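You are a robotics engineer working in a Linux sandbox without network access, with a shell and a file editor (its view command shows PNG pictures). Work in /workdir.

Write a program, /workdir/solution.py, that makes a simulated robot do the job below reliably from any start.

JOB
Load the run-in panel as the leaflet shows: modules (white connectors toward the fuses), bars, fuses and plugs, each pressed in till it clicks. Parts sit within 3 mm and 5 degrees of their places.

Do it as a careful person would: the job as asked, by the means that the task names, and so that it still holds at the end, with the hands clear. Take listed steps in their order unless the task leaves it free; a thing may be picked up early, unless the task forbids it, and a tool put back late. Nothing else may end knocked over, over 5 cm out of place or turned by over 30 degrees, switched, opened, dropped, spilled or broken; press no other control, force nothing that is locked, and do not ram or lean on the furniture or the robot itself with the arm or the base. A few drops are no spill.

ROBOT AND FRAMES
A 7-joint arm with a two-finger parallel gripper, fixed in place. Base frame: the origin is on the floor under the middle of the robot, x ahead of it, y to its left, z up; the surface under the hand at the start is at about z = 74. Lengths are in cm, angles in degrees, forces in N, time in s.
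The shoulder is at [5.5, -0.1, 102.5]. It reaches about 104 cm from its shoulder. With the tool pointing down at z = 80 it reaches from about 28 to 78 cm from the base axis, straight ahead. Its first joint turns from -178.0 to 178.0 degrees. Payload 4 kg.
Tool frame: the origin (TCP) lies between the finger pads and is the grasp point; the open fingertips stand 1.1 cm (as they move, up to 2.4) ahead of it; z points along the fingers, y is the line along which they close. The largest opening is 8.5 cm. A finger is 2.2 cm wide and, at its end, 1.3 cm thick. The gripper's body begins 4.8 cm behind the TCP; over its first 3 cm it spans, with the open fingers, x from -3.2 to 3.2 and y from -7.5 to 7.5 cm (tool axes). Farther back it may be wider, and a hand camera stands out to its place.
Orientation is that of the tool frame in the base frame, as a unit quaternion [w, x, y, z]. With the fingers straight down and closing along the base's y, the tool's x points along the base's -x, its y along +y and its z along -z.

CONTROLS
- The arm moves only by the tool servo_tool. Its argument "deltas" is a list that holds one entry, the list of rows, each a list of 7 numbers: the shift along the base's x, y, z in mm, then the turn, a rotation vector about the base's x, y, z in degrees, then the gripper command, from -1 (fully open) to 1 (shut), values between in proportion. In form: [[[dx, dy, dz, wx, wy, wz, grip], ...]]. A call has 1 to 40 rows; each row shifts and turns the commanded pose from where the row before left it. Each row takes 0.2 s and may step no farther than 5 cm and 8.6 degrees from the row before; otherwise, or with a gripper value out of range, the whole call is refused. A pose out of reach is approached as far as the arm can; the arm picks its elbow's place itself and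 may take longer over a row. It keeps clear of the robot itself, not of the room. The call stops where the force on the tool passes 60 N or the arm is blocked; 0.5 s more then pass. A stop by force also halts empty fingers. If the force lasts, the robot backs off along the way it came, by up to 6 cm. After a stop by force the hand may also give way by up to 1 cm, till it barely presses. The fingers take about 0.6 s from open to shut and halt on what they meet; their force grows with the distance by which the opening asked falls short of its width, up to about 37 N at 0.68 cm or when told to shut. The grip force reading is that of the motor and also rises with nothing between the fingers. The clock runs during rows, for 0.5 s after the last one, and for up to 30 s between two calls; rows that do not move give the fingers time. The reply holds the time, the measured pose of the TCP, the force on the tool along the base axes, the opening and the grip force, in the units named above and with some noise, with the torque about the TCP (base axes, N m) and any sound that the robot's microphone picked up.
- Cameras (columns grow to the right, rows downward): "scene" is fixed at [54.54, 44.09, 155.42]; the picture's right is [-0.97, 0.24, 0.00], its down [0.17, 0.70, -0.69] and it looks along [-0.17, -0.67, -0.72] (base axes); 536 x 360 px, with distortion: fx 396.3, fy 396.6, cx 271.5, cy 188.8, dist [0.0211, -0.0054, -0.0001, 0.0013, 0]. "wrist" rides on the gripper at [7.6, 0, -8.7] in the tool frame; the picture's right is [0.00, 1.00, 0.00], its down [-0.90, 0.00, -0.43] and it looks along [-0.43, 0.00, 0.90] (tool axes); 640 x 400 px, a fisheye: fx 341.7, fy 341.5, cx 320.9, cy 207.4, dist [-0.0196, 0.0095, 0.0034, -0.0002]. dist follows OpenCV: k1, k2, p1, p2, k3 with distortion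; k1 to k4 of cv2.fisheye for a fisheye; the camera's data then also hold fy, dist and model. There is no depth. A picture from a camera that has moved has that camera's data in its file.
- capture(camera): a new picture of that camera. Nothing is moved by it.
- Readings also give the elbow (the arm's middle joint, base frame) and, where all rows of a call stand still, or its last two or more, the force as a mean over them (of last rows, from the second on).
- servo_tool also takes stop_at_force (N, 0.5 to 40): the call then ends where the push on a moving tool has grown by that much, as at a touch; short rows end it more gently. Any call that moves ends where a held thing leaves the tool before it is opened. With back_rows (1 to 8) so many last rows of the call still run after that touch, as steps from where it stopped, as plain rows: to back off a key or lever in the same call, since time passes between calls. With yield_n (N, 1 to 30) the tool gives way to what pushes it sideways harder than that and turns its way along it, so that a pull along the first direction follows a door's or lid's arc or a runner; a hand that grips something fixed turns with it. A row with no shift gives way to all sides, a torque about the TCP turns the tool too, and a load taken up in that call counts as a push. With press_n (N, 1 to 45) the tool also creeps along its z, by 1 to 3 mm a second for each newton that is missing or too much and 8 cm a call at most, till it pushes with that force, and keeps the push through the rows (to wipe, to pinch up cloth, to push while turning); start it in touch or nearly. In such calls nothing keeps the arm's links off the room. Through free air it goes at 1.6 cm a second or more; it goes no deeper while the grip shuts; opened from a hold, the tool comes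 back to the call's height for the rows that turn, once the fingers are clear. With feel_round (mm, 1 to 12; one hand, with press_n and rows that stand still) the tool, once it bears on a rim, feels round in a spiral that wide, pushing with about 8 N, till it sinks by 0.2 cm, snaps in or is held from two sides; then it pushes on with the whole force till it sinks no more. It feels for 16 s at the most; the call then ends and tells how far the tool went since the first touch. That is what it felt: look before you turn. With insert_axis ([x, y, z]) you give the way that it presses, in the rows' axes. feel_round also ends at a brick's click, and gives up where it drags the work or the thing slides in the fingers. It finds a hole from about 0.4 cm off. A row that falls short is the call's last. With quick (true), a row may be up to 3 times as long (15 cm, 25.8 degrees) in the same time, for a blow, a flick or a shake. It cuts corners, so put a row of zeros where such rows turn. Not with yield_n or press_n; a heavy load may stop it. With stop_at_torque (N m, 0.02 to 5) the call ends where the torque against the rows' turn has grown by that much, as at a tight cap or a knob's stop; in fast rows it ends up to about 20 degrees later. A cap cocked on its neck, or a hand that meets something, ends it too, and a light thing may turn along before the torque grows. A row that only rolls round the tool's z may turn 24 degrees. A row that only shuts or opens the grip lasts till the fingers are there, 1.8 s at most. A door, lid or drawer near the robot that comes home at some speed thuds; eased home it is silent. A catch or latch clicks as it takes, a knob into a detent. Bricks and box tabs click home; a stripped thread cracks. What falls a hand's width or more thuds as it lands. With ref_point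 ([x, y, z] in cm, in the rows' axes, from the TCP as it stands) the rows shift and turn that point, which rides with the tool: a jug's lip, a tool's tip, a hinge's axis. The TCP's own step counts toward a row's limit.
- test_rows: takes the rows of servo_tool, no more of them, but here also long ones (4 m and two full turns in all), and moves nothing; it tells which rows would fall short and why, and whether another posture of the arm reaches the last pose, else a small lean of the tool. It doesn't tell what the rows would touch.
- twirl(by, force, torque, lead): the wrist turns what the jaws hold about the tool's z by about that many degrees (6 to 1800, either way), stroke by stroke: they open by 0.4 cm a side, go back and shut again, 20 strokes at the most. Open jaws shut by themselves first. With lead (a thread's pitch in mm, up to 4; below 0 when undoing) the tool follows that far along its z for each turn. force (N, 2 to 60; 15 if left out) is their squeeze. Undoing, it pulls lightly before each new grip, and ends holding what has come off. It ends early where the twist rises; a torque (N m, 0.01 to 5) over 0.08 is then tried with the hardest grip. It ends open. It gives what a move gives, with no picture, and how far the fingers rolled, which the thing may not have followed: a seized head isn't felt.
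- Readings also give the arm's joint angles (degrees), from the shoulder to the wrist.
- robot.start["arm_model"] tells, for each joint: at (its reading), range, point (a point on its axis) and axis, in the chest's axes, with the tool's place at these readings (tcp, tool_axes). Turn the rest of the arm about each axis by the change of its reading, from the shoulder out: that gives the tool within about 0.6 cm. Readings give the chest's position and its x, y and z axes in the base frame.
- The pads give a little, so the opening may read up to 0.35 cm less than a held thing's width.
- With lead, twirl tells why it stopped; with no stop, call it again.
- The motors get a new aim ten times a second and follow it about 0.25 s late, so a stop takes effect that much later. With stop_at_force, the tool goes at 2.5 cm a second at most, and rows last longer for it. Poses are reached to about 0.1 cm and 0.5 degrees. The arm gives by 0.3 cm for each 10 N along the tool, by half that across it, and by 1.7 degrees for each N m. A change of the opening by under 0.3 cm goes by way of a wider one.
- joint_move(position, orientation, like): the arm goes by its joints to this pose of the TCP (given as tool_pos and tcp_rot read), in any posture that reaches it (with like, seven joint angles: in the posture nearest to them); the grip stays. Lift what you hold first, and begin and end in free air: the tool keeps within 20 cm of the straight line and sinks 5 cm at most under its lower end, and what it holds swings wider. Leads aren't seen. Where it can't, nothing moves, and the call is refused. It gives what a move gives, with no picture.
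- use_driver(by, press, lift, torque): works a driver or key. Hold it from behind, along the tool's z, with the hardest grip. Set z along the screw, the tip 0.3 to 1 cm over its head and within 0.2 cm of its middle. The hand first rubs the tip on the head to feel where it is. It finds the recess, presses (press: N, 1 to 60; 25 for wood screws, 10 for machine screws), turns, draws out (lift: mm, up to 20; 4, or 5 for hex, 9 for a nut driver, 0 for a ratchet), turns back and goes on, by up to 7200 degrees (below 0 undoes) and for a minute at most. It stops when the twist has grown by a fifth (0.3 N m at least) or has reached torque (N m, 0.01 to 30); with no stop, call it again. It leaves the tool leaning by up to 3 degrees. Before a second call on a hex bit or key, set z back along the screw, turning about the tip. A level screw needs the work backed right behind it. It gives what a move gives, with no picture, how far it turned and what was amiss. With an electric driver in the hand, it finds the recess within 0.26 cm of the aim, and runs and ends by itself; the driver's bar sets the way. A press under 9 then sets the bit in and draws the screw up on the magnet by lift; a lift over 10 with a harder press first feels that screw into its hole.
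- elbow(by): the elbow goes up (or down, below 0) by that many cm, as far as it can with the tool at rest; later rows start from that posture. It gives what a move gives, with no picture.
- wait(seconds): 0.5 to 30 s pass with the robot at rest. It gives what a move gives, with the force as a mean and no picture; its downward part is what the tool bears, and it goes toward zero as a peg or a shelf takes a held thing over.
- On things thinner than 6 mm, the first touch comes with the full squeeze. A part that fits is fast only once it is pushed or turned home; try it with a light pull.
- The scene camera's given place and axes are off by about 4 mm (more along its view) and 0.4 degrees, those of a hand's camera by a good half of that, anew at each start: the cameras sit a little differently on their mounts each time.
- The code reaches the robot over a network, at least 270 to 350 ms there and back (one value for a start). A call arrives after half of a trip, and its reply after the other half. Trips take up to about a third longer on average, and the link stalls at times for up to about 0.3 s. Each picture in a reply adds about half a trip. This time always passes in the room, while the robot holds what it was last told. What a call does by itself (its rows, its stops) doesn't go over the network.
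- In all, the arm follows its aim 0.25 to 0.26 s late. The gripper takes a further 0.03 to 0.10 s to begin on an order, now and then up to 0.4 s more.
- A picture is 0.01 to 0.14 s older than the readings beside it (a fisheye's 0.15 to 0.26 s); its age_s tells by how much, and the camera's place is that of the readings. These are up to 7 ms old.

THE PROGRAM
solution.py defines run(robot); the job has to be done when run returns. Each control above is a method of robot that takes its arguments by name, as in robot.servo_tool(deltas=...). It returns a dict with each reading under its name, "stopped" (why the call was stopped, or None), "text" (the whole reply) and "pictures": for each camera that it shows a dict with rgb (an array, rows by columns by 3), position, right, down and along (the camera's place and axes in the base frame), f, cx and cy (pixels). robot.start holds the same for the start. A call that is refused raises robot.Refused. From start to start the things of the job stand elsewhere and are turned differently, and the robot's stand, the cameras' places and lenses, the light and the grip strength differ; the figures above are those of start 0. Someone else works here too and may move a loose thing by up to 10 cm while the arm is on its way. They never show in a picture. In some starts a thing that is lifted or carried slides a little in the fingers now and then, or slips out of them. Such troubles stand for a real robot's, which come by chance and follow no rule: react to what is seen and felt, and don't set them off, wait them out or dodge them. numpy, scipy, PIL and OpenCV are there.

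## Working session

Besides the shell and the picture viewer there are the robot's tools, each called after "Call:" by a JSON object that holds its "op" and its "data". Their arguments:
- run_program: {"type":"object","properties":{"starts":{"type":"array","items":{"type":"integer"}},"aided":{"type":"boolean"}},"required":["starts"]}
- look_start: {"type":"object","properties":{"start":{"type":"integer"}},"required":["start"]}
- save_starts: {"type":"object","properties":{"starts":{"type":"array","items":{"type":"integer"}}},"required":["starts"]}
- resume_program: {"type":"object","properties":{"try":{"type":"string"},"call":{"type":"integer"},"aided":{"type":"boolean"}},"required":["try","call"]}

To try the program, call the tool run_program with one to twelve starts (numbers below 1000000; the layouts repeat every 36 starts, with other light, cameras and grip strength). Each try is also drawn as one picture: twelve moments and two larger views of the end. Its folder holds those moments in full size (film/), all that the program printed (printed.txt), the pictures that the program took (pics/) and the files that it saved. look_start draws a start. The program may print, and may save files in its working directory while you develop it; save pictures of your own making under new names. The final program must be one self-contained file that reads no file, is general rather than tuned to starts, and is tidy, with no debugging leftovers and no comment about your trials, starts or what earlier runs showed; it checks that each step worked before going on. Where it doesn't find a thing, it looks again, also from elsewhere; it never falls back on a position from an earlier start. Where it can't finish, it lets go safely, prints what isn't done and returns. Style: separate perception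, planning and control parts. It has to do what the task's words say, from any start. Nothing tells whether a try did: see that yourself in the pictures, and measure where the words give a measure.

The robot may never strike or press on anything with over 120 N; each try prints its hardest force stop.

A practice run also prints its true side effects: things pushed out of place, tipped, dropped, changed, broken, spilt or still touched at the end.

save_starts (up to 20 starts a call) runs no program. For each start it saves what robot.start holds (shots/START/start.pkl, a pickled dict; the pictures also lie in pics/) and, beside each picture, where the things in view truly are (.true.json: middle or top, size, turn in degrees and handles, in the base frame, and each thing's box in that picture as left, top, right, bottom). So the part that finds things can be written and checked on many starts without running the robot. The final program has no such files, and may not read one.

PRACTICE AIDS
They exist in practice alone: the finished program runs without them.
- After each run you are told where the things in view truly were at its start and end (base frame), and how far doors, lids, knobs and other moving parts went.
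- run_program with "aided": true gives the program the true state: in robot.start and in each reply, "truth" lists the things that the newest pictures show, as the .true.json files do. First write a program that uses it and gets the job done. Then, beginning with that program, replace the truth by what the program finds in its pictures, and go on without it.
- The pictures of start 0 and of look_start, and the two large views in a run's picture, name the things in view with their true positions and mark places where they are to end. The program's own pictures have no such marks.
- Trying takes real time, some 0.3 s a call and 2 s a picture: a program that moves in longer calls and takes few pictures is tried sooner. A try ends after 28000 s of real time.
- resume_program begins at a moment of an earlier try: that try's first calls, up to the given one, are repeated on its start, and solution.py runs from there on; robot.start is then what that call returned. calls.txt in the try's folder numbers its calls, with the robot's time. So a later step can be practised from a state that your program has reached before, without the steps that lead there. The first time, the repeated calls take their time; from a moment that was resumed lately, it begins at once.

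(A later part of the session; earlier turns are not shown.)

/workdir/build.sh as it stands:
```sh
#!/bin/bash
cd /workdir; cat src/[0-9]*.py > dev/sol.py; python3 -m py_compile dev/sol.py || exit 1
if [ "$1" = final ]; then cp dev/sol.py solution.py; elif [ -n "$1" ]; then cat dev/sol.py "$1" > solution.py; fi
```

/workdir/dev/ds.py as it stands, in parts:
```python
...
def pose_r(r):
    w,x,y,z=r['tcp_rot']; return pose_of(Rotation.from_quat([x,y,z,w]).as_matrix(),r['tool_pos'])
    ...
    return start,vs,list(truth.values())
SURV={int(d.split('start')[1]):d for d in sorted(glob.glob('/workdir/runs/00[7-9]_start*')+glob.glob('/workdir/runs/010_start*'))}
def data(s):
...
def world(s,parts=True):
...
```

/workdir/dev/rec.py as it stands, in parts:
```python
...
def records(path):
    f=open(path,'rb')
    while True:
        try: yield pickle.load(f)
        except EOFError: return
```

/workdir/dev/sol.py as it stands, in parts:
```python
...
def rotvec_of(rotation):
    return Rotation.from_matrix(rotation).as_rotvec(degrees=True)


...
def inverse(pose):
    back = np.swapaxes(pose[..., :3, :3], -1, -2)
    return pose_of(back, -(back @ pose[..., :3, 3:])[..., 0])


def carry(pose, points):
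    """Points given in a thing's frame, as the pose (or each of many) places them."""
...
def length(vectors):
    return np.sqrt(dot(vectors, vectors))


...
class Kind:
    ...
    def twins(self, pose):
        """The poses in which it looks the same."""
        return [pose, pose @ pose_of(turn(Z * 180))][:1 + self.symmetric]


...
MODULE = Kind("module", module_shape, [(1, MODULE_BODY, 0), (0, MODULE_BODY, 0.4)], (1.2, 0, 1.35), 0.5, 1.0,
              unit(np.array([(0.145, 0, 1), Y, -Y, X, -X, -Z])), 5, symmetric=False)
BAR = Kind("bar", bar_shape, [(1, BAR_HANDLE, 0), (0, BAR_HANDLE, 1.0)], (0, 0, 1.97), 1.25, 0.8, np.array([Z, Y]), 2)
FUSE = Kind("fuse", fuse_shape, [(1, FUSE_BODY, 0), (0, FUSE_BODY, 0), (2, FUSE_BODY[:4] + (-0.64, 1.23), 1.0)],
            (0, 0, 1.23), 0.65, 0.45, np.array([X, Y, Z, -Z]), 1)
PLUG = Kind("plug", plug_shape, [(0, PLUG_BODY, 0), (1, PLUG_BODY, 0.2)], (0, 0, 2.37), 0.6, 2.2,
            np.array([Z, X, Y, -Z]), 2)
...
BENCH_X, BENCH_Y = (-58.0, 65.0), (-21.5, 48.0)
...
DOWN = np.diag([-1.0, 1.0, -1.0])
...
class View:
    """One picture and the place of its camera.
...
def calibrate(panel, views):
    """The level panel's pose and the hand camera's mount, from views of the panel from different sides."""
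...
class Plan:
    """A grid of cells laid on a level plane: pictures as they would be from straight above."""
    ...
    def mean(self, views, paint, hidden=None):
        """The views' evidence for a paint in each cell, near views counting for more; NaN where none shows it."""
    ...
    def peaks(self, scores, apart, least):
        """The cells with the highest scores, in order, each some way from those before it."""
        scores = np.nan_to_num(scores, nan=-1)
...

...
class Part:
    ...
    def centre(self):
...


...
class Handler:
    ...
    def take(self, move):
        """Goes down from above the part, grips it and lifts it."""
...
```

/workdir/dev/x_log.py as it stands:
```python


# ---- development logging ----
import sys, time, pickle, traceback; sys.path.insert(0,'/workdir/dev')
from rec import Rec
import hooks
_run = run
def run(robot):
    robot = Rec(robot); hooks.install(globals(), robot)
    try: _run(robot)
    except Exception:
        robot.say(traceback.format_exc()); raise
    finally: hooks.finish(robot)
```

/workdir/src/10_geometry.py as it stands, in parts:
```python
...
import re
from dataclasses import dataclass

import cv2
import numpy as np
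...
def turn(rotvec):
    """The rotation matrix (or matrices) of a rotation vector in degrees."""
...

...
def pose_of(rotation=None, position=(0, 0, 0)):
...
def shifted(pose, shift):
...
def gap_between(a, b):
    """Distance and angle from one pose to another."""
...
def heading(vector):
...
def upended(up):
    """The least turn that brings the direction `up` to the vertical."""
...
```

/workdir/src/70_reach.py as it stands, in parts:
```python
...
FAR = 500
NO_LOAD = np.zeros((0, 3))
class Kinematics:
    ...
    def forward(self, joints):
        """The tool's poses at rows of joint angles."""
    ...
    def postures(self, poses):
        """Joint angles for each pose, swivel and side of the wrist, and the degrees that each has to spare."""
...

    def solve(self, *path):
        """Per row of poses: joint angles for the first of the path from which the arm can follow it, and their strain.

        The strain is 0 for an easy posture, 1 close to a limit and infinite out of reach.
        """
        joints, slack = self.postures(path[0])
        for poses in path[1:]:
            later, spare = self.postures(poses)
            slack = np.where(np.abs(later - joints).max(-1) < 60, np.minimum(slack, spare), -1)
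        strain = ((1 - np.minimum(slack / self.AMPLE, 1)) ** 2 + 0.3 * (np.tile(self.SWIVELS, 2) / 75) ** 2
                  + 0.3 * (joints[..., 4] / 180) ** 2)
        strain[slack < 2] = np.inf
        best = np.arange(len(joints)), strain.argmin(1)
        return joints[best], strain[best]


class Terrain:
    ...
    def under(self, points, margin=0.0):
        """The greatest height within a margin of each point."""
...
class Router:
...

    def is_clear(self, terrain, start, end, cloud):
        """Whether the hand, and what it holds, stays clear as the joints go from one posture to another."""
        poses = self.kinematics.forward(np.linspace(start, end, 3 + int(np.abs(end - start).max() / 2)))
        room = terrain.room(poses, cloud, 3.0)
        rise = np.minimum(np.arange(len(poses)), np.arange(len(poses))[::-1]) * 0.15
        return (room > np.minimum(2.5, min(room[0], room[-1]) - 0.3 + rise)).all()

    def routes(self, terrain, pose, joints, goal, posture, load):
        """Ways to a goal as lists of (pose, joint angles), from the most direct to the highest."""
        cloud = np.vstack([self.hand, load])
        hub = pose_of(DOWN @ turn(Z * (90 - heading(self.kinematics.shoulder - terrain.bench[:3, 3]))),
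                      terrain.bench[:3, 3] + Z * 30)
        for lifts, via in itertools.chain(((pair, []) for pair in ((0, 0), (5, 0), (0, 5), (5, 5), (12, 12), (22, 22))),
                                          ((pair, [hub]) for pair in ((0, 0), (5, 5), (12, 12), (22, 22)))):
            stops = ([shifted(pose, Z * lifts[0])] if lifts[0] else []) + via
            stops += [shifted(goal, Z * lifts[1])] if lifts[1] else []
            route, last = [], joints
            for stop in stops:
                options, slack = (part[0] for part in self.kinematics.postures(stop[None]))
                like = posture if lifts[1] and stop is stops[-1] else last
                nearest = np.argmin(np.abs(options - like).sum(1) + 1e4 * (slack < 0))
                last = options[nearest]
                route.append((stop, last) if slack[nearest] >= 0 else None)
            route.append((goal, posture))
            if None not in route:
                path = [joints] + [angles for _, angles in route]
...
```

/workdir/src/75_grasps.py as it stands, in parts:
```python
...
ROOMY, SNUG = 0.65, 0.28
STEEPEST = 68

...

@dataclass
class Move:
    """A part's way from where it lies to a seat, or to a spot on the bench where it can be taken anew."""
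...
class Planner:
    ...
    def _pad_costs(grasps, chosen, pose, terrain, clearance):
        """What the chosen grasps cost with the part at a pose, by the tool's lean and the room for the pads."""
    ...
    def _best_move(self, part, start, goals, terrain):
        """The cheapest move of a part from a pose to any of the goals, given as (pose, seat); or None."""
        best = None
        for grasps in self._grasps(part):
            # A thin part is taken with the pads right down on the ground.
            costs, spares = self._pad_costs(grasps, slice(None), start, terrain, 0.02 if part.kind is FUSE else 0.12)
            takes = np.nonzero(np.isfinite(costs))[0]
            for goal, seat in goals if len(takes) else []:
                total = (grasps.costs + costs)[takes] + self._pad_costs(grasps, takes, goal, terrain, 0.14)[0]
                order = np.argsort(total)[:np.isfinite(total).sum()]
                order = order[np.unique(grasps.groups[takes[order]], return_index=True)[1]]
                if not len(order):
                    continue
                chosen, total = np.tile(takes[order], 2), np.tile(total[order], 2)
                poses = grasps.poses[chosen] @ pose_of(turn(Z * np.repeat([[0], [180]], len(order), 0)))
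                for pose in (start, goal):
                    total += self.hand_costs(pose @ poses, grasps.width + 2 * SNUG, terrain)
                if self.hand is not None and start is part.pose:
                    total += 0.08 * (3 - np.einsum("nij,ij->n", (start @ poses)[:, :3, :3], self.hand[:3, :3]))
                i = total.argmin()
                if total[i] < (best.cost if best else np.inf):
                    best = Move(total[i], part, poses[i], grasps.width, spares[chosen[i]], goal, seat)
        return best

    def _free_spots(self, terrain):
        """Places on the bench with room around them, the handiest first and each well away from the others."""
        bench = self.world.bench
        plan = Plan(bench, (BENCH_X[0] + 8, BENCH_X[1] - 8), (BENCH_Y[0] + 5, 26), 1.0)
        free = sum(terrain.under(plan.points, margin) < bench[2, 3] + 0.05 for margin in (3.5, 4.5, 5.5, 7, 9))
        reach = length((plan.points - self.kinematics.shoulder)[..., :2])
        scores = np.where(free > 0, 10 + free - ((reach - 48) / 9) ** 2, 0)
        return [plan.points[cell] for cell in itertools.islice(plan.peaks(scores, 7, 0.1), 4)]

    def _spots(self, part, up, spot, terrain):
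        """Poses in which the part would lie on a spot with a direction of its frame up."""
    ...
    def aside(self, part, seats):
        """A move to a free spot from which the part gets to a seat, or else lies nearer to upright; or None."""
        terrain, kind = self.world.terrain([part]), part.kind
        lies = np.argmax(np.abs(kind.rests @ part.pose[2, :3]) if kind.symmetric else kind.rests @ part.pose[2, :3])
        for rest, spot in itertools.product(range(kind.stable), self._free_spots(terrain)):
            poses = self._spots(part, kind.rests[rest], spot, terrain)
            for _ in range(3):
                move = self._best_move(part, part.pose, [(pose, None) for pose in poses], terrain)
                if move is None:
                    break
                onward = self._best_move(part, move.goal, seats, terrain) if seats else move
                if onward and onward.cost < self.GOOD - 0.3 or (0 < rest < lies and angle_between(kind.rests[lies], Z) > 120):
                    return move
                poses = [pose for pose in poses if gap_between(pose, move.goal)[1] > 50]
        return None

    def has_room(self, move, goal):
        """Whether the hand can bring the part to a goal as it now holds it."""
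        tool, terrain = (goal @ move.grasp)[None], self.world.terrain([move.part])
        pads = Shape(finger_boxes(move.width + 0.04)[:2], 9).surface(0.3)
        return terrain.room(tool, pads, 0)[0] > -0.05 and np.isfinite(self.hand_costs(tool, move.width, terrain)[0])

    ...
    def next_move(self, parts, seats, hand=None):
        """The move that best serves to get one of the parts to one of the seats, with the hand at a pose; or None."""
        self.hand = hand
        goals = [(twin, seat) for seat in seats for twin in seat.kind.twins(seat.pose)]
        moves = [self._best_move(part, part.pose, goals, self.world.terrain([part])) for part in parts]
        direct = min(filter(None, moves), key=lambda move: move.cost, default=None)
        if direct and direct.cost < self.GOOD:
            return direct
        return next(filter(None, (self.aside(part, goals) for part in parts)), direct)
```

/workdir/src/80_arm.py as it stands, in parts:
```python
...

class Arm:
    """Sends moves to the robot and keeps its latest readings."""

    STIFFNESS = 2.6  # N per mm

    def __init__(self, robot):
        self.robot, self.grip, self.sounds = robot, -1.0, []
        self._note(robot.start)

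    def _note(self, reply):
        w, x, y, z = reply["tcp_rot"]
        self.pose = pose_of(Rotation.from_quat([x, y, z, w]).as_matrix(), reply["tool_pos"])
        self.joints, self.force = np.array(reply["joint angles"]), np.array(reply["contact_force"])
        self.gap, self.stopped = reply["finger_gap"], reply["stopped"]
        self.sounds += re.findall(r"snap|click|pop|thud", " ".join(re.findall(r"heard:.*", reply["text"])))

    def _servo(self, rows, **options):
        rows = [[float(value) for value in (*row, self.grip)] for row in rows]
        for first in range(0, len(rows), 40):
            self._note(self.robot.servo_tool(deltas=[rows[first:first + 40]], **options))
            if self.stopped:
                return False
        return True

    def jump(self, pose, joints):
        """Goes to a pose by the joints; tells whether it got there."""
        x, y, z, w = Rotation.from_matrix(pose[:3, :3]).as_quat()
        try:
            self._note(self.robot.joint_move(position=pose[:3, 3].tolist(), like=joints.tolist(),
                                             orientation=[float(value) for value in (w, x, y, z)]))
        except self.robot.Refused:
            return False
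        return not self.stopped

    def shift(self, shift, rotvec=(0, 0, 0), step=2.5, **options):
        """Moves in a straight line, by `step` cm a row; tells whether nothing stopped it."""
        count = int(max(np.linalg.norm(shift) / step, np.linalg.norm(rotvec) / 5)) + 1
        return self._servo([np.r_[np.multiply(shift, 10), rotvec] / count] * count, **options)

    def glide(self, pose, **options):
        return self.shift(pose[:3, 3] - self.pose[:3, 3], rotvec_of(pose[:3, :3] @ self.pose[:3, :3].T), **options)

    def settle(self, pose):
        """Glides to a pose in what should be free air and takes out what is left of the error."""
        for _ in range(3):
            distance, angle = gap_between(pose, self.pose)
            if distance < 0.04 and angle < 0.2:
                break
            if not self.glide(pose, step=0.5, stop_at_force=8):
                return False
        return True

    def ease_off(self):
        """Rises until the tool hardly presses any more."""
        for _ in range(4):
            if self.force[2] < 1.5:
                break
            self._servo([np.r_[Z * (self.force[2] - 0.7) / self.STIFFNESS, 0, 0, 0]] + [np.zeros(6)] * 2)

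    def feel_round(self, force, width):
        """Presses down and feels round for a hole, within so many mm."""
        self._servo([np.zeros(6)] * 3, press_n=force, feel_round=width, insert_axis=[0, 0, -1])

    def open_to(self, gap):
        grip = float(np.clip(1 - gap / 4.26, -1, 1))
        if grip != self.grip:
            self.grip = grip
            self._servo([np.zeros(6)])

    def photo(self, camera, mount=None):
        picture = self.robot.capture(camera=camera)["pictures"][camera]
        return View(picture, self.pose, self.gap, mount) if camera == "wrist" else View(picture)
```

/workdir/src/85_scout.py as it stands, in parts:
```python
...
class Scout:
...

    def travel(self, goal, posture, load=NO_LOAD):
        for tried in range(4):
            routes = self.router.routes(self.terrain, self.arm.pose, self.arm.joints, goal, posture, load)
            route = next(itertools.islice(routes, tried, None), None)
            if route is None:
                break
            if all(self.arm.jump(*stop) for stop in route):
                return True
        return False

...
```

```bash
cd /workdir; cat > dev/evs.py <<'E'
from ds import *
def events(run): return list(records(run+'/ev.pkl'))
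def all_views(run,mount=None):
    vs={}; n=-1
    for name,k,r in records(run+'/rec.pkl'):
        n+=1
        if isinstance(r,str): continue
        if name=='start': start=r
        if 'tool_pos' in r: last=r
        if name=='capture' and k['camera']=='wrist': vs[n]=View(r['pictures']['wrist'],pose_r(last),last['finger_gap'],mount); vs[n].truth=r.get('truth')
    return start,vs
KINDS={k.name:k for k in (MODULE,BAR,FUSE,PLUG)}
E
cat > dev/t14.py <<'E'
from evs import *
for run in sys.argv[1:]:
    ev=events(run); st,vs=all_views(run); P=[e for e in ev if e['tag']=='world'][0]['panel']; M=[e for e in ev if 'mount' in e][0]['mount']
    sv=list(vs.values())[:12]; close=[vs[e['n']] for e in ev if e['tag'] in('sits','inhand') and e['kind']=='module']
    def show(P1,M1):
        T=sv[0].tool; pt=carry(inverse(sv[0].given)@T,[0,0,2.4])
        d=carry(inverse(T)@sv[0].given@M1,pt)-carry(inverse(T)@sv[0].given@M,pt)
        print('  panel',(inverse(P)@P1)[:3,3],'mount',M1[:3,3],rotvec_of(M1[:3,:3]),'shift at tips',d)
    print(run); show(P,M); show(*calibrate(P,sv[:4])); show(*calibrate(P,sv+close[:2])); show(*calibrate(P,sv+close))
E
export OMP_NUM_THREADS=1; python3 dev/t14.py runs/010_start*
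```

```text
runs/010_start0
  panel [0. 0. 0.] mount [ 0.225  0.159 -0.067] [ 0.049 -0.132  0.009] shift at tips [0. 0. 0.]
  panel [ 0.003 -0.004 -0.004] mount [ 0.219  0.152 -0.039] [ 0.049 -0.124  0.01 ] shift at tips [-0.005 -0.005  0.028]
  panel [-0.    -0.006  0.032] mount [ 0.238  0.152 -0.09 ] [ 0.041 -0.137  0.009] shift at tips [ 0.015  0.012 -0.019]
  panel [-0.002 -0.011  0.047] mount [ 0.232  0.109 -0.103] [-0.037 -0.121 -0.001] shift at tips [ 0.044  0.01  -0.022]
runs/010_start10
  panel [0. 0. 0.] mount [ 0.296  0.093 -0.087] [ 0.008 -0.133 -0.104] shift at tips [0. 0. 0.]
  panel [ 0.001 -0.003 -0.   ] mount [ 0.313  0.075 -0.07 ] [-0.022 -0.168 -0.121] shift at tips [0.003 0.009 0.02 ]
  panel [-0.005 -0.003  0.014] mount [ 0.264  0.044 -0.09 ] [-0.08  -0.073 -0.1  ] shift at tips [ 0.029 -0.019  0.007]
  panel [ 0.    -0.002  0.038] mount [ 0.253  0.037 -0.109] [-0.085 -0.056 -0.108] shift at tips [ 0.042 -0.025 -0.008]
runs/010_start12
  panel [0. 0. 0.] mount [0.251 0.039 0.69 ] [ 0.027 -0.099  0.037] shift at tips [0. 0. 0.]
  panel [ 0.008 -0.013  0.015] mount [0.246 0.025 0.682] [ 0.009 -0.078 -0.047] shift at tips [ 0.013  0.003 -0.004]
  panel [0.007 0.008 0.004] mount [0.204 0.017 0.695] [-0.006 -0.029  0.068] shift at tips [ 0.012 -0.032  0.009]
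  panel [0.01  0.023 0.014] mount [0.235 0.    0.676] [-0.038 -0.085  0.068] shift at tips [ 0.028 -0.014 -0.005]
runs/010_start3
  panel [0. 0. 0.] mount [ 0.02   0.077 -0.051] [ 0.069 -0.086  0.019] shift at tips [0. 0. 0.]
  panel [-0.004 -0.005  0.005] mount [-0.046  0.075 -0.039] [ 0.077  0.053 -0.03 ] shift at tips [-0.002 -0.032  0.013]
  panel [-0.003 -0.004 -0.003] mount [-0.024  0.041 -0.048] [ 0.001 -0.006 -0.006] shift at tips [ 0.018 -0.025  0.009]
  panel [ 0.002 -0.001  0.044] mount [-0.038  0.051 -0.092] [0.037 0.024 0.033] shift at tips [ 0.035 -0.033 -0.03 ]
```

```bash
cd /workdir; cat > dev/t15.py <<'E'
from ds import *
res=[]
for run in sys.argv[1:]:
    n=-1
    for name,k,r in records(run+'/rec.pkl'):
        n+=1
        if isinstance(r,str): continue
        if name=='joint_move':
            a,b,q=np.array(last['joint angles']),np.array(k['like']),np.array(r['joint angles'])
            if r['stopped']: print('stop shares',((q-a)/(b-a)).round(2),(b-a).round())
            elif np.abs(q-b).max()>10: print(run[-7:],n,'other posture',a.round(),b.round(),q.round())
            else:
                w,x,y,z=k['orientation']; res.append([*(np.array(r['tool_pos'])-k['position']),*rotvec_of(pose_r(r)[:3,:3]@Rotation.from_quat([x,y,z,w]).as_matrix().T),length(np.array(k['position'][:2])-[5.5,0])])
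        if 'joint angles' in r: last=r
res=np.array(res); print(len(res),'mean',res.mean(0),'sd',res.std(0),'max',np.abs(res).max(0)); far=res[res[:,6]>68]; print('far',far.mean(0))
E
export OMP_NUM_THREADS=1; python3 dev/t15.py runs/010_start*; grep -c "CONFIRM.*False" runs/010_start*/log.txt
```

```text
stop shares [ 0.13  4.87 -1.23 -1.95  0.67 -4.9   0.38] [-12.   1.  -1.   5.  18.  -3. 200.]
stop shares [ 0.79  0.85 -2.83  0.84  1.   -0.39  0.87] [ -38.  -23.   -1.   29.    9.   -1. -152.]
281 mean [-0.004  0.002  0.002 -0.014  0.005  0.003 50.835] sd [ 0.031  0.031  0.038  0.128  0.125  0.13  11.136] max [ 0.096  0.075  0.107  0.324  0.323  0.364 78.89 ]
far [-0.009 -0.005 -0.008  0.047  0.021 -0.021 73.015]
runs/010_start0/log.txt:0
runs/010_start10/log.txt:0
runs/010_start12/log.txt:0
runs/010_start3/log.txt:0
```

```bash
cd /workdir
python3 - <<'E'
p='/workdir/src/80_arm.py'; s=open(p).read()
a=s.index('class Arm')
s=s[:a]+'''class Arm:
    """Sends moves to the robot and keeps its latest readings, and the pose that it was last told to take."""

    STIFFNESS = 2.6  # N per mm

    def __init__(self, robot):
        self.robot, self.grip, self.sounds = robot, -1.0, []
        self._note(robot.start)
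        self.aim = self.pose

    def _note(self, reply):
        w, x, y, z = reply["tcp_rot"]
        self.pose = pose_of(Rotation.from_quat([x, y, z, w]).as_matrix(), reply["tool_pos"])
        self.joints, self.force = np.array(reply["joint angles"]), np.array(reply["contact_force"])
        self.gap, self.stopped = reply["finger_gap"], reply["stopped"]
        self.sounds += re.findall(r"snap|click|pop", " ".join(re.findall(r"heard:.*", reply["text"])))

    def _servo(self, shift=(0, 0, 0), rotvec=(0, 0, 0), count=1, **options):
        """Shifts and turns the aim in so many equal rows; tells whether nothing stopped it."""
        start, shift, rotvec = self.aim, np.array(shift, float), np.array(rotvec, float)
        row = [*(10 * shift / count).tolist(), *(rotvec / count).tolist(), self.grip]
        for done in range(0, count, 40):
            self._note(self.robot.servo_tool(deltas=[[row] * min(40, count - done)], **options))
            if self.stopped:
                break
        share = np.clip((self.pose - start)[:3, 3] @ shift / (shift @ shift + 1e-9), 0, 1) if self.stopped else 1
        self.aim = pose_of(turn(share * rotvec) @ start[:3, :3], start[:3, 3] + share * shift)
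        if "feel_round" in options or gap_between(self.aim, self.pose)[0] > 0.5:
            self.aim = self.pose
        return not self.stopped

    def jump(self, pose, joints):
        """Goes to a pose by the joints; tells whether it got there."""
        x, y, z, w = Rotation.from_matrix(pose[:3, :3]).as_quat().tolist()
        try:
            self._note(self.robot.joint_move(position=pose[:3, 3].tolist(), orientation=[w, x, y, z], like=joints.tolist()))
        except self.robot.Refused:
            self.stopped = None
            return False
        self.aim = self.pose if self.stopped else pose
        return not self.stopped

    def shift(self, shift, rotvec=(0, 0, 0), step=2.5, **options):
        """Moves in a straight line, by `step` cm a row; tells whether nothing stopped it."""
        count = int(max(np.linalg.norm(shift) / step, np.linalg.norm(rotvec) / 5)) + 1
        return self._servo(shift, rotvec, count, **options)

    def glide(self, pose, **options):
        return self.shift((pose - self.aim)[:3, 3], rotvec_of(pose[:3, :3] @ self.aim[:3, :3].T), **options)

    def settle(self, pose):
        """Glides to a pose through what should be free air; tells whether it got there."""
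        for _ in range(2):
            if not self.glide(pose, step=0.5, stop_at_force=6):
                break
            distance, angle = gap_between(pose, self.pose)
            if distance < 0.13 and angle < 0.6:
                return True
            self.aim = self.pose
        return False

    def ease_off(self):
        """Rises until the tool hardly presses any more."""
        for _ in range(4):
            if self.force[2] < 2:
                break
            self._servo(Z * (self.force[2] - 0.7) / self.STIFFNESS / 10)

    def feel_round(self, force, width):
        """Presses down and feels round for a hole, within so many mm."""
        self._servo(count=3, press_n=force, feel_round=width, insert_axis=[0, 0, -1])

    def open_to(self, gap):
        grip = float(np.clip(1 - gap / 4.26, -1, 1))
        if grip != self.grip:
            self.grip = grip
            self._servo()

    def photo(self, camera, mount=None):
        picture = self.robot.capture(camera=camera)["pictures"][camera]
        return View(picture, self.pose, self.gap, mount) if camera == "wrist" else View(picture)


'''
open(p,'w').write(s)

p='/workdir/src/70_reach.py'; s=open(p).read()
a=s.index('    def is_clear')
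s=s[:a]+'''    def is_clear(self, terrain, start, end, cloud):
        """Whether the hand and what it holds stay clear between two stops, on the joints' arc and on the straight line."""
        count = 4 + int(np.abs(end[1] - start[1]).max() / 2)
        arc = self.kinematics.forward(np.linspace(start[1], end[1], count))
        arc = shifted(arc, np.linspace(start[0][:3, 3] - arc[0, :3, 3], np.zeros(3), count))
        line = pose_of(arc[:, :3, :3], np.linspace(arc[0, :3, 3], arc[-1, :3, 3], count))
        room = np.minimum(terrain.room(arc, cloud, 2.5), terrain.room(line, cloud, 2.5))
        rise = np.minimum(np.arange(count), np.arange(count)[::-1]) * 0.15
        return (room > np.minimum(2.0, min(room[0], room[-1]) - 0.3 + rise)).all()

    def routes(self, terrain, start, goal, load):
        """Ways from a start to a goal as lists of stops, each a pose and its joint angles; the lowest first."""
        cloud = np.vstack([self.hand, load])
        hub = pose_of(DOWN @ turn(Z * (90 - heading(self.kinematics.shoulder - terrain.bench[:3, 3]))),
                      terrain.bench[:3, 3] + Z * 30)
        lifts = [(0, 0), (2.5, 0), (0, 2.5), (2.5, 2.5), (5, 0), (0, 5), (5, 5), (10, 10), (16, 16), (24, 24)]
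        for via, (first, last) in itertools.chain(itertools.product([[]], lifts), itertools.product([[hub]], lifts[::3])):
            stops = [(shifted(start[0], Z * first), start[1])] * (first > 0) + [(pose, start[1]) for pose in via]
            stops += [(shifted(goal[0], Z * last), goal[1])] * (last > 0)
            route = [self.kinematics.nearest(*stop) for stop in stops] + [goal]
            if None not in route and all(self.is_clear(terrain, *leg, cloud) for leg in zip([start] + route, route)):
                yield route


'''
s=s.replace('''    def solve(self, *path):''','''    def nearest(self, pose, like):
        """The pose with those of its joint angles that are nearest to the given ones; None out of reach."""
        joints, slack = (each[0] for each in self.postures(pose[None]))
        best = np.argmin(np.abs(joints - like).sum(1) + 1e4 * (slack < 0))
        return (pose, joints[best]) if slack[best] >= 0 else None

    def solve(self, *path):''')
open(p,'w').write(s)

p='/workdir/src/85_scout.py'; s=open(p).read()
a=s.index('    def travel'); b=s.index('    def photo')
s=s[:a]+'''    def _go(self, pose, joints):
        """Goes to a stop, in shorter legs where the robot refuses a long one; tells whether it got there."""
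        for longest in (FAR, 50, 20):
            change = np.abs(joints - self.arm.joints).max()
            legs = np.linspace(self.arm.joints, joints, 2 + int(change / longest))[1:]
            if all(self.arm.jump(*leg) for leg in zip([*self.kinematics.forward(legs)[:-1], pose], legs)):
                return True
            if self.arm.stopped:
                break
        return False

    def travel(self, goal, joints, load=NO_LOAD):
        """Brings the hand to a pose, with about these joint angles; tells whether it got there."""
        for tried in range(2):
            routes = self.router.routes(self.terrain, (self.arm.pose, self.arm.joints), (goal, joints), load)
            route = next(itertools.islice(routes, 2 * tried, None), None)
            if route and all(self._go(*stop) for stop in route):
                return True
            if not route or self.arm.stopped:
                break
        return False

'''+s[b:]
open(p,'w').write(s)

p='/workdir/src/75_grasps.py'; s=open(p).read()
a=s.index('    def _free_spots'); b=s.index('    def has_room')
s=s[:a]+'''    def _free_spots(self, terrain, near):
        """Places on the bench with room around them, the handiest first and each well away from the others."""
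        bench = self.world.bench
        plan = Plan(bench, (BENCH_X[0] + 8, BENCH_X[1] - 8), (BENCH_Y[0] + 5, 26), 1.0)
        free = sum(terrain.under(plan.points, margin) < bench[2, 3] + 0.05 for margin in (3.5, 4.5, 5.5, 7))
        reach = length((plan.points - self.kinematics.shoulder)[..., :2])
        scores = np.where(free > 0, 30 + free - ((reach - 48) / 12) ** 2 - length(plan.points - near) / 15, 0)
        return [plan.points[cell] for cell in itertools.islice(plan.peaks(scores, 8, 0.1), 4)]

    def _lying(self, part, up, spot, terrain):
        """Poses in which the part would lie on a spot with a direction of its frame up."""
        rotations = turn(Z * np.arange(0, 360, 30)[:, None]) @ upended(up)
        poses = pose_of(rotations, spot - rotations @ part.shape.centre)
        poses = shifted(poses, Z * (spot[2] - carry(poses[0], part.shape.outline)[:, 2].min()))
        on_bench = carry(inverse(self.world.bench) @ poses, part.shape.outline)[..., 1].min(1) > BENCH_Y[0] + 2
        return poses[on_bench & (terrain.room(poses, part.shape.outline, 1.2) > -0.05)]

    def aside(self, part, seats=()):
        """A move to a free spot from which the part gets to a seat, or else lies nearer to upright; or None."""
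        terrain, kind = self.world.terrain([part]), part.kind
        spots = self._free_spots(terrain, part.centre())
        for rest, up in enumerate(kind.rests[:kind.stable]):
            for spot in spots:
                poses = self._lying(part, up, spot, terrain)
                move = self._best_move(part, part.pose, [Goal(twin) for pose in poses for twin in kind.twins(pose)], terrain)
                if move is None:
                    continue
                onward = [self._best_move(part, pose, seats, terrain) for pose in poses] if seats else []
                goals = [Goal(twin, None, then.cost) for pose, then in zip(poses, onward) for twin in kind.twins(pose)
                         if then and then.cost < self.GOOD - 0.3]
                best = self._best_move(part, part.pose, goals, terrain)
                if best or not seats or part.pose[2, :3] @ kind.rests[0] < up @ kind.rests[0] - 0.6:
                    return best or move
        return None

'''+s[b:]
s=s.replace('''@dataclass
class Move:''','''class Goal(NamedTuple):
    """A pose to bring a part to, the seat if it is one, and what it costs to go on from there."""

    pose: np.ndarray
    seat: Seat = None
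    cost: float = 0.0


@dataclass
class Move:''')
s=s.replace("to any of the goals, given as (pose, seat); or None","to any of the goals, or None")
s=s.replace("""            for goal, seat in goals if len(takes) else []:
                total = (grasps.costs + costs)[takes] + self._pad_costs(grasps, takes, goal, terrain, 0.14)[0]""","""            for goal, seat, onward in goals if len(takes) else []:
                total = onward + (grasps.costs + costs)[takes] + self._pad_costs(grasps, takes, goal, terrain, 0.14)[0]""")
s=s.replace("goals = [(twin, seat) for seat in seats","goals = [Goal(twin, seat) for seat in seats")
s=s.replace("""self._free_spots(terrain)):
            poses = np.array(self._spots(move.part, up, spot, terrain)).reshape(-1, 4, 4)""","""self._free_spots(terrain, move.goal[:3, 3])):
            poses = np.array([twin for pose in self._lying(move.part, up, spot, terrain) for twin in kind.twins(pose)]).reshape(-1, 4, 4)""")
open(p,'w').write(s)
p='/workdir/src/10_geometry.py'; s=open(p).read()
s=s.replace("from dataclasses import dataclass\n","from dataclasses import dataclass\nfrom typing import NamedTuple\n")
open(p,'w').write(s)
E
./build.sh; export OMP_NUM_THREADS=1; (python3 dev/t11.py 0 1 2 3 4 5 6 7 8 9 10 11 12 > /tmp/a.txt 2>&1 & python3 dev/t11.py 13 14 15 16 17 18 19 20 21 22 23 24 25 > /tmp/b.txt 2>&1; wait); cat /tmp/a.txt /tmp/b.txt | sed -E 's/ (pi|or|pu):[23]\.[0-9]\/w1.9\/[45][235],[34][578]//g'
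```

```text
Traceback (most recent call last):
  File "/workdir/dev/t11.py", line 3, in <module>
    st,W,vs,tr=world(s); seats=read_labels(W.panel,vs); P=Planner(W,Kinematics(st)); t=time.time(); o=f'{s}:'
               ~~~~~^^^
  File "/workdir/dev/ds.py", line 33, in world
    for p,q in zip(W.parts,pickle.load(open(SURV[s]+'/parts.pkl','rb'))): p.pose=q
                                       ~~~~^^^^^^^^^^^^^^^^^^^^^^^^^^^
FileNotFoundError: [Errno 2] No such file or directory: '/workdir/runs/010_start0/parts.pkl'
13: pi*:4.7/w1.9/0,0 or*:5.3/w1.9/22,23 pu:4.3/w1.9/45,45 23s
14: gr*:2.6/w4.6/17,17 pi*:5.2/w1.9/8,30 pu*:4.7/w1.9/0,0 wh:3.1/w3.1/39,68 ye*:3.2/w3.1/0,0 ye:2.2/w3.1/30,60 31s
15: re*:2.4/w3.2/37,37 pi*:3.7/w1.9/0,0 or*:3.6/w1.9/0,0 27s
16: bl*:4.4/w4.6/4,31 pi*:5.4/w1.9/22,23 or*:4.6/w1.9/7,8 pu*:3.6/w1.9/0,0 30s
17: gr:3.4/w3.2/25,15 re:2.0/w3.2/11,30 pi:NONE or:1.9/w1.9/54,23 15s
18: gr*:2.6/w4.6/18,11 bl:3.6/w4.6/8,0 re*:2.0/w4.6/8,8 pi*:4.9/w1.9/11,8 or:2.5/w1.9/25,15 pu*:5.5/w1.9/15,15 28s
19: gr:3.5/w4.6/16,8 re:2.4/w3.2/24,0 pi*:4.2/w1.9/7,8 18s
20: pu*:3.8/w1.9/0,0 18s
21: pi*:5.2/w1.9/18,15 or:4.0/w1.9/45,45 pu*:5.5/w1.9/0,0 20s
22: bl:2.3/w3.2/38,30 re:2.3/w3.2/38,30 me:2.2/w4.0/30,30 pi*:4.8/w1.9/31,8 or*:4.9/w1.9/0,0 pu*:5.8/w1.9/0,0 wh:2.3/w3.1/48,30 24s
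23: bl:2.0/w3.2/13,7 pi*:3.3/w1.9/0,0 pu*:3.6/w1.9/0,0 22s
24: gr:2.5/w3.2/24,7 re*:2.9/w4.6/9,17 me*:6.0/w4.0/15,15 me:3.6/w4.0/60,30 pi*:3.7/w1.9/0,0 or*:3.8/w1.9/0,0 pu*:4.6/w1.9/0,0 29s
25: pi*:3.7/w1.9/0,0 or*:3.6/w1.9/0,0 wh:NONE 26s
```

```bash
cd /workdir; sed -i "s/+glob.glob('\/workdir\/runs\/010_start\*')//" dev/ds.py; sed -i 's/^STEEPEST = 68/STEEPEST = 62/' src/75_grasps.py; ./build.sh; export OMP_NUM_THREADS=1; (python3 dev/t11.py 0 1 2 3 4 5 6 7 8 9  > /tmp/a.txt 2>&1 & (python3 dev/t11.py 10 11 12; python3 dev/t12.py 17:pink 25:white) > /tmp/b.txt 2>&1; wait); cat /tmp/a.txt /tmp/b.txt | sed -E 's/ (pi|or|pu):[23]\.[0-9]\/w1.9\/[45][235],[34][578]//g'
```

```text
0: bl:3.8/w4.6/8,0 pi*:3.6/w1.9/0,0 or*:3.7/w1.9/0,0 pu*:3.7/w1.9/0,0 23s
1: gr*:2.6/w4.6/17,17 re:2.6/w3.2/1,7 re*:2.9/w4.6/5,24 pi*:9.1/w1.9/60,60 pu*:3.4/w1.9/0,0 26s
2: bl*:3.8/w4.6/31,31 me:2.6/w4.0/38,38 17s
3: pi*:3.2/w1.9/0,0 16s
4: gr*:3.4/w4.6/24,24 re:2.6/w3.2/7,7 me:3.7/w4.0/60,30 pi*:4.5/w1.9/10,23 pu*:3.3/w1.9/0,0 23s
5: gr:3.9/w3.2/27,23 pi*:6.0/w1.9/30,30 or*:6.7/w1.9/0,0 pu*:3.7/w1.9/0,0 19s
6: gr:2.1/w3.2/16,22 re*:3.5/w4.6/7,31 pi*:3.3/w1.9/0,0 pu*:3.8/w1.9/0,0 20s
7: gr*:2.5/w3.2/52,52 bl*:2.1/w4.6/27,8 re*:2.9/w4.6/24,24 or:NONE pu*:3.4/w1.9/0,0 wh*:4.9/w3.1/0,0 wh:2.2/w3.1/30,60 28s
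8: bl:2.3/w3.2/29,38 re*:3.0/w4.6/11,24 or*:4.1/w1.9/0,0 pu*:6.5/w1.9/0,0 17s
9: gr*:2.2/w4.6/12,8 re:2.1/w3.2/7,15 pu*:4.5/w1.9/32,0 18s
10: gr:2.6/w3.2/22,23 pi*:6.3/w1.9/1,30 or*:4.8/w1.9/9,0 pu*:3.7/w1.9/0,0 22s
11: gr:2.9/w3.2/24,8 pi*:3.6/w1.9/0,0 pu*:3.7/w1.9/0,0 19s
12: gr*:2.1/w4.6/11,11 pi*:3.3/w1.9/0,0 or*:3.4/w1.9/0,0 24s
17:pink at [22.   1.4 -0.8] r 45.0 up [ 0.96  0.26 -0.09] 
     w1.9 n=18544 pads ok 0
     w0.5 n=10460 pads ok 0
     w1.9 n=20632 pads ok 0
Traceback (most recent call last):
  File "/workdir/dev/t12.py", line 25, in <module>
    m=P._best_move(p,p.pose,goals,T)
  File "/workdir/dev/sol.py", line 1371, in _best_move
    for goal, seat, onward in goals if len(takes) else []:
        ^^^^^^^^^^^^^^^^^^
ValueError: not enough values to unpack (expected 3, got 2)
```

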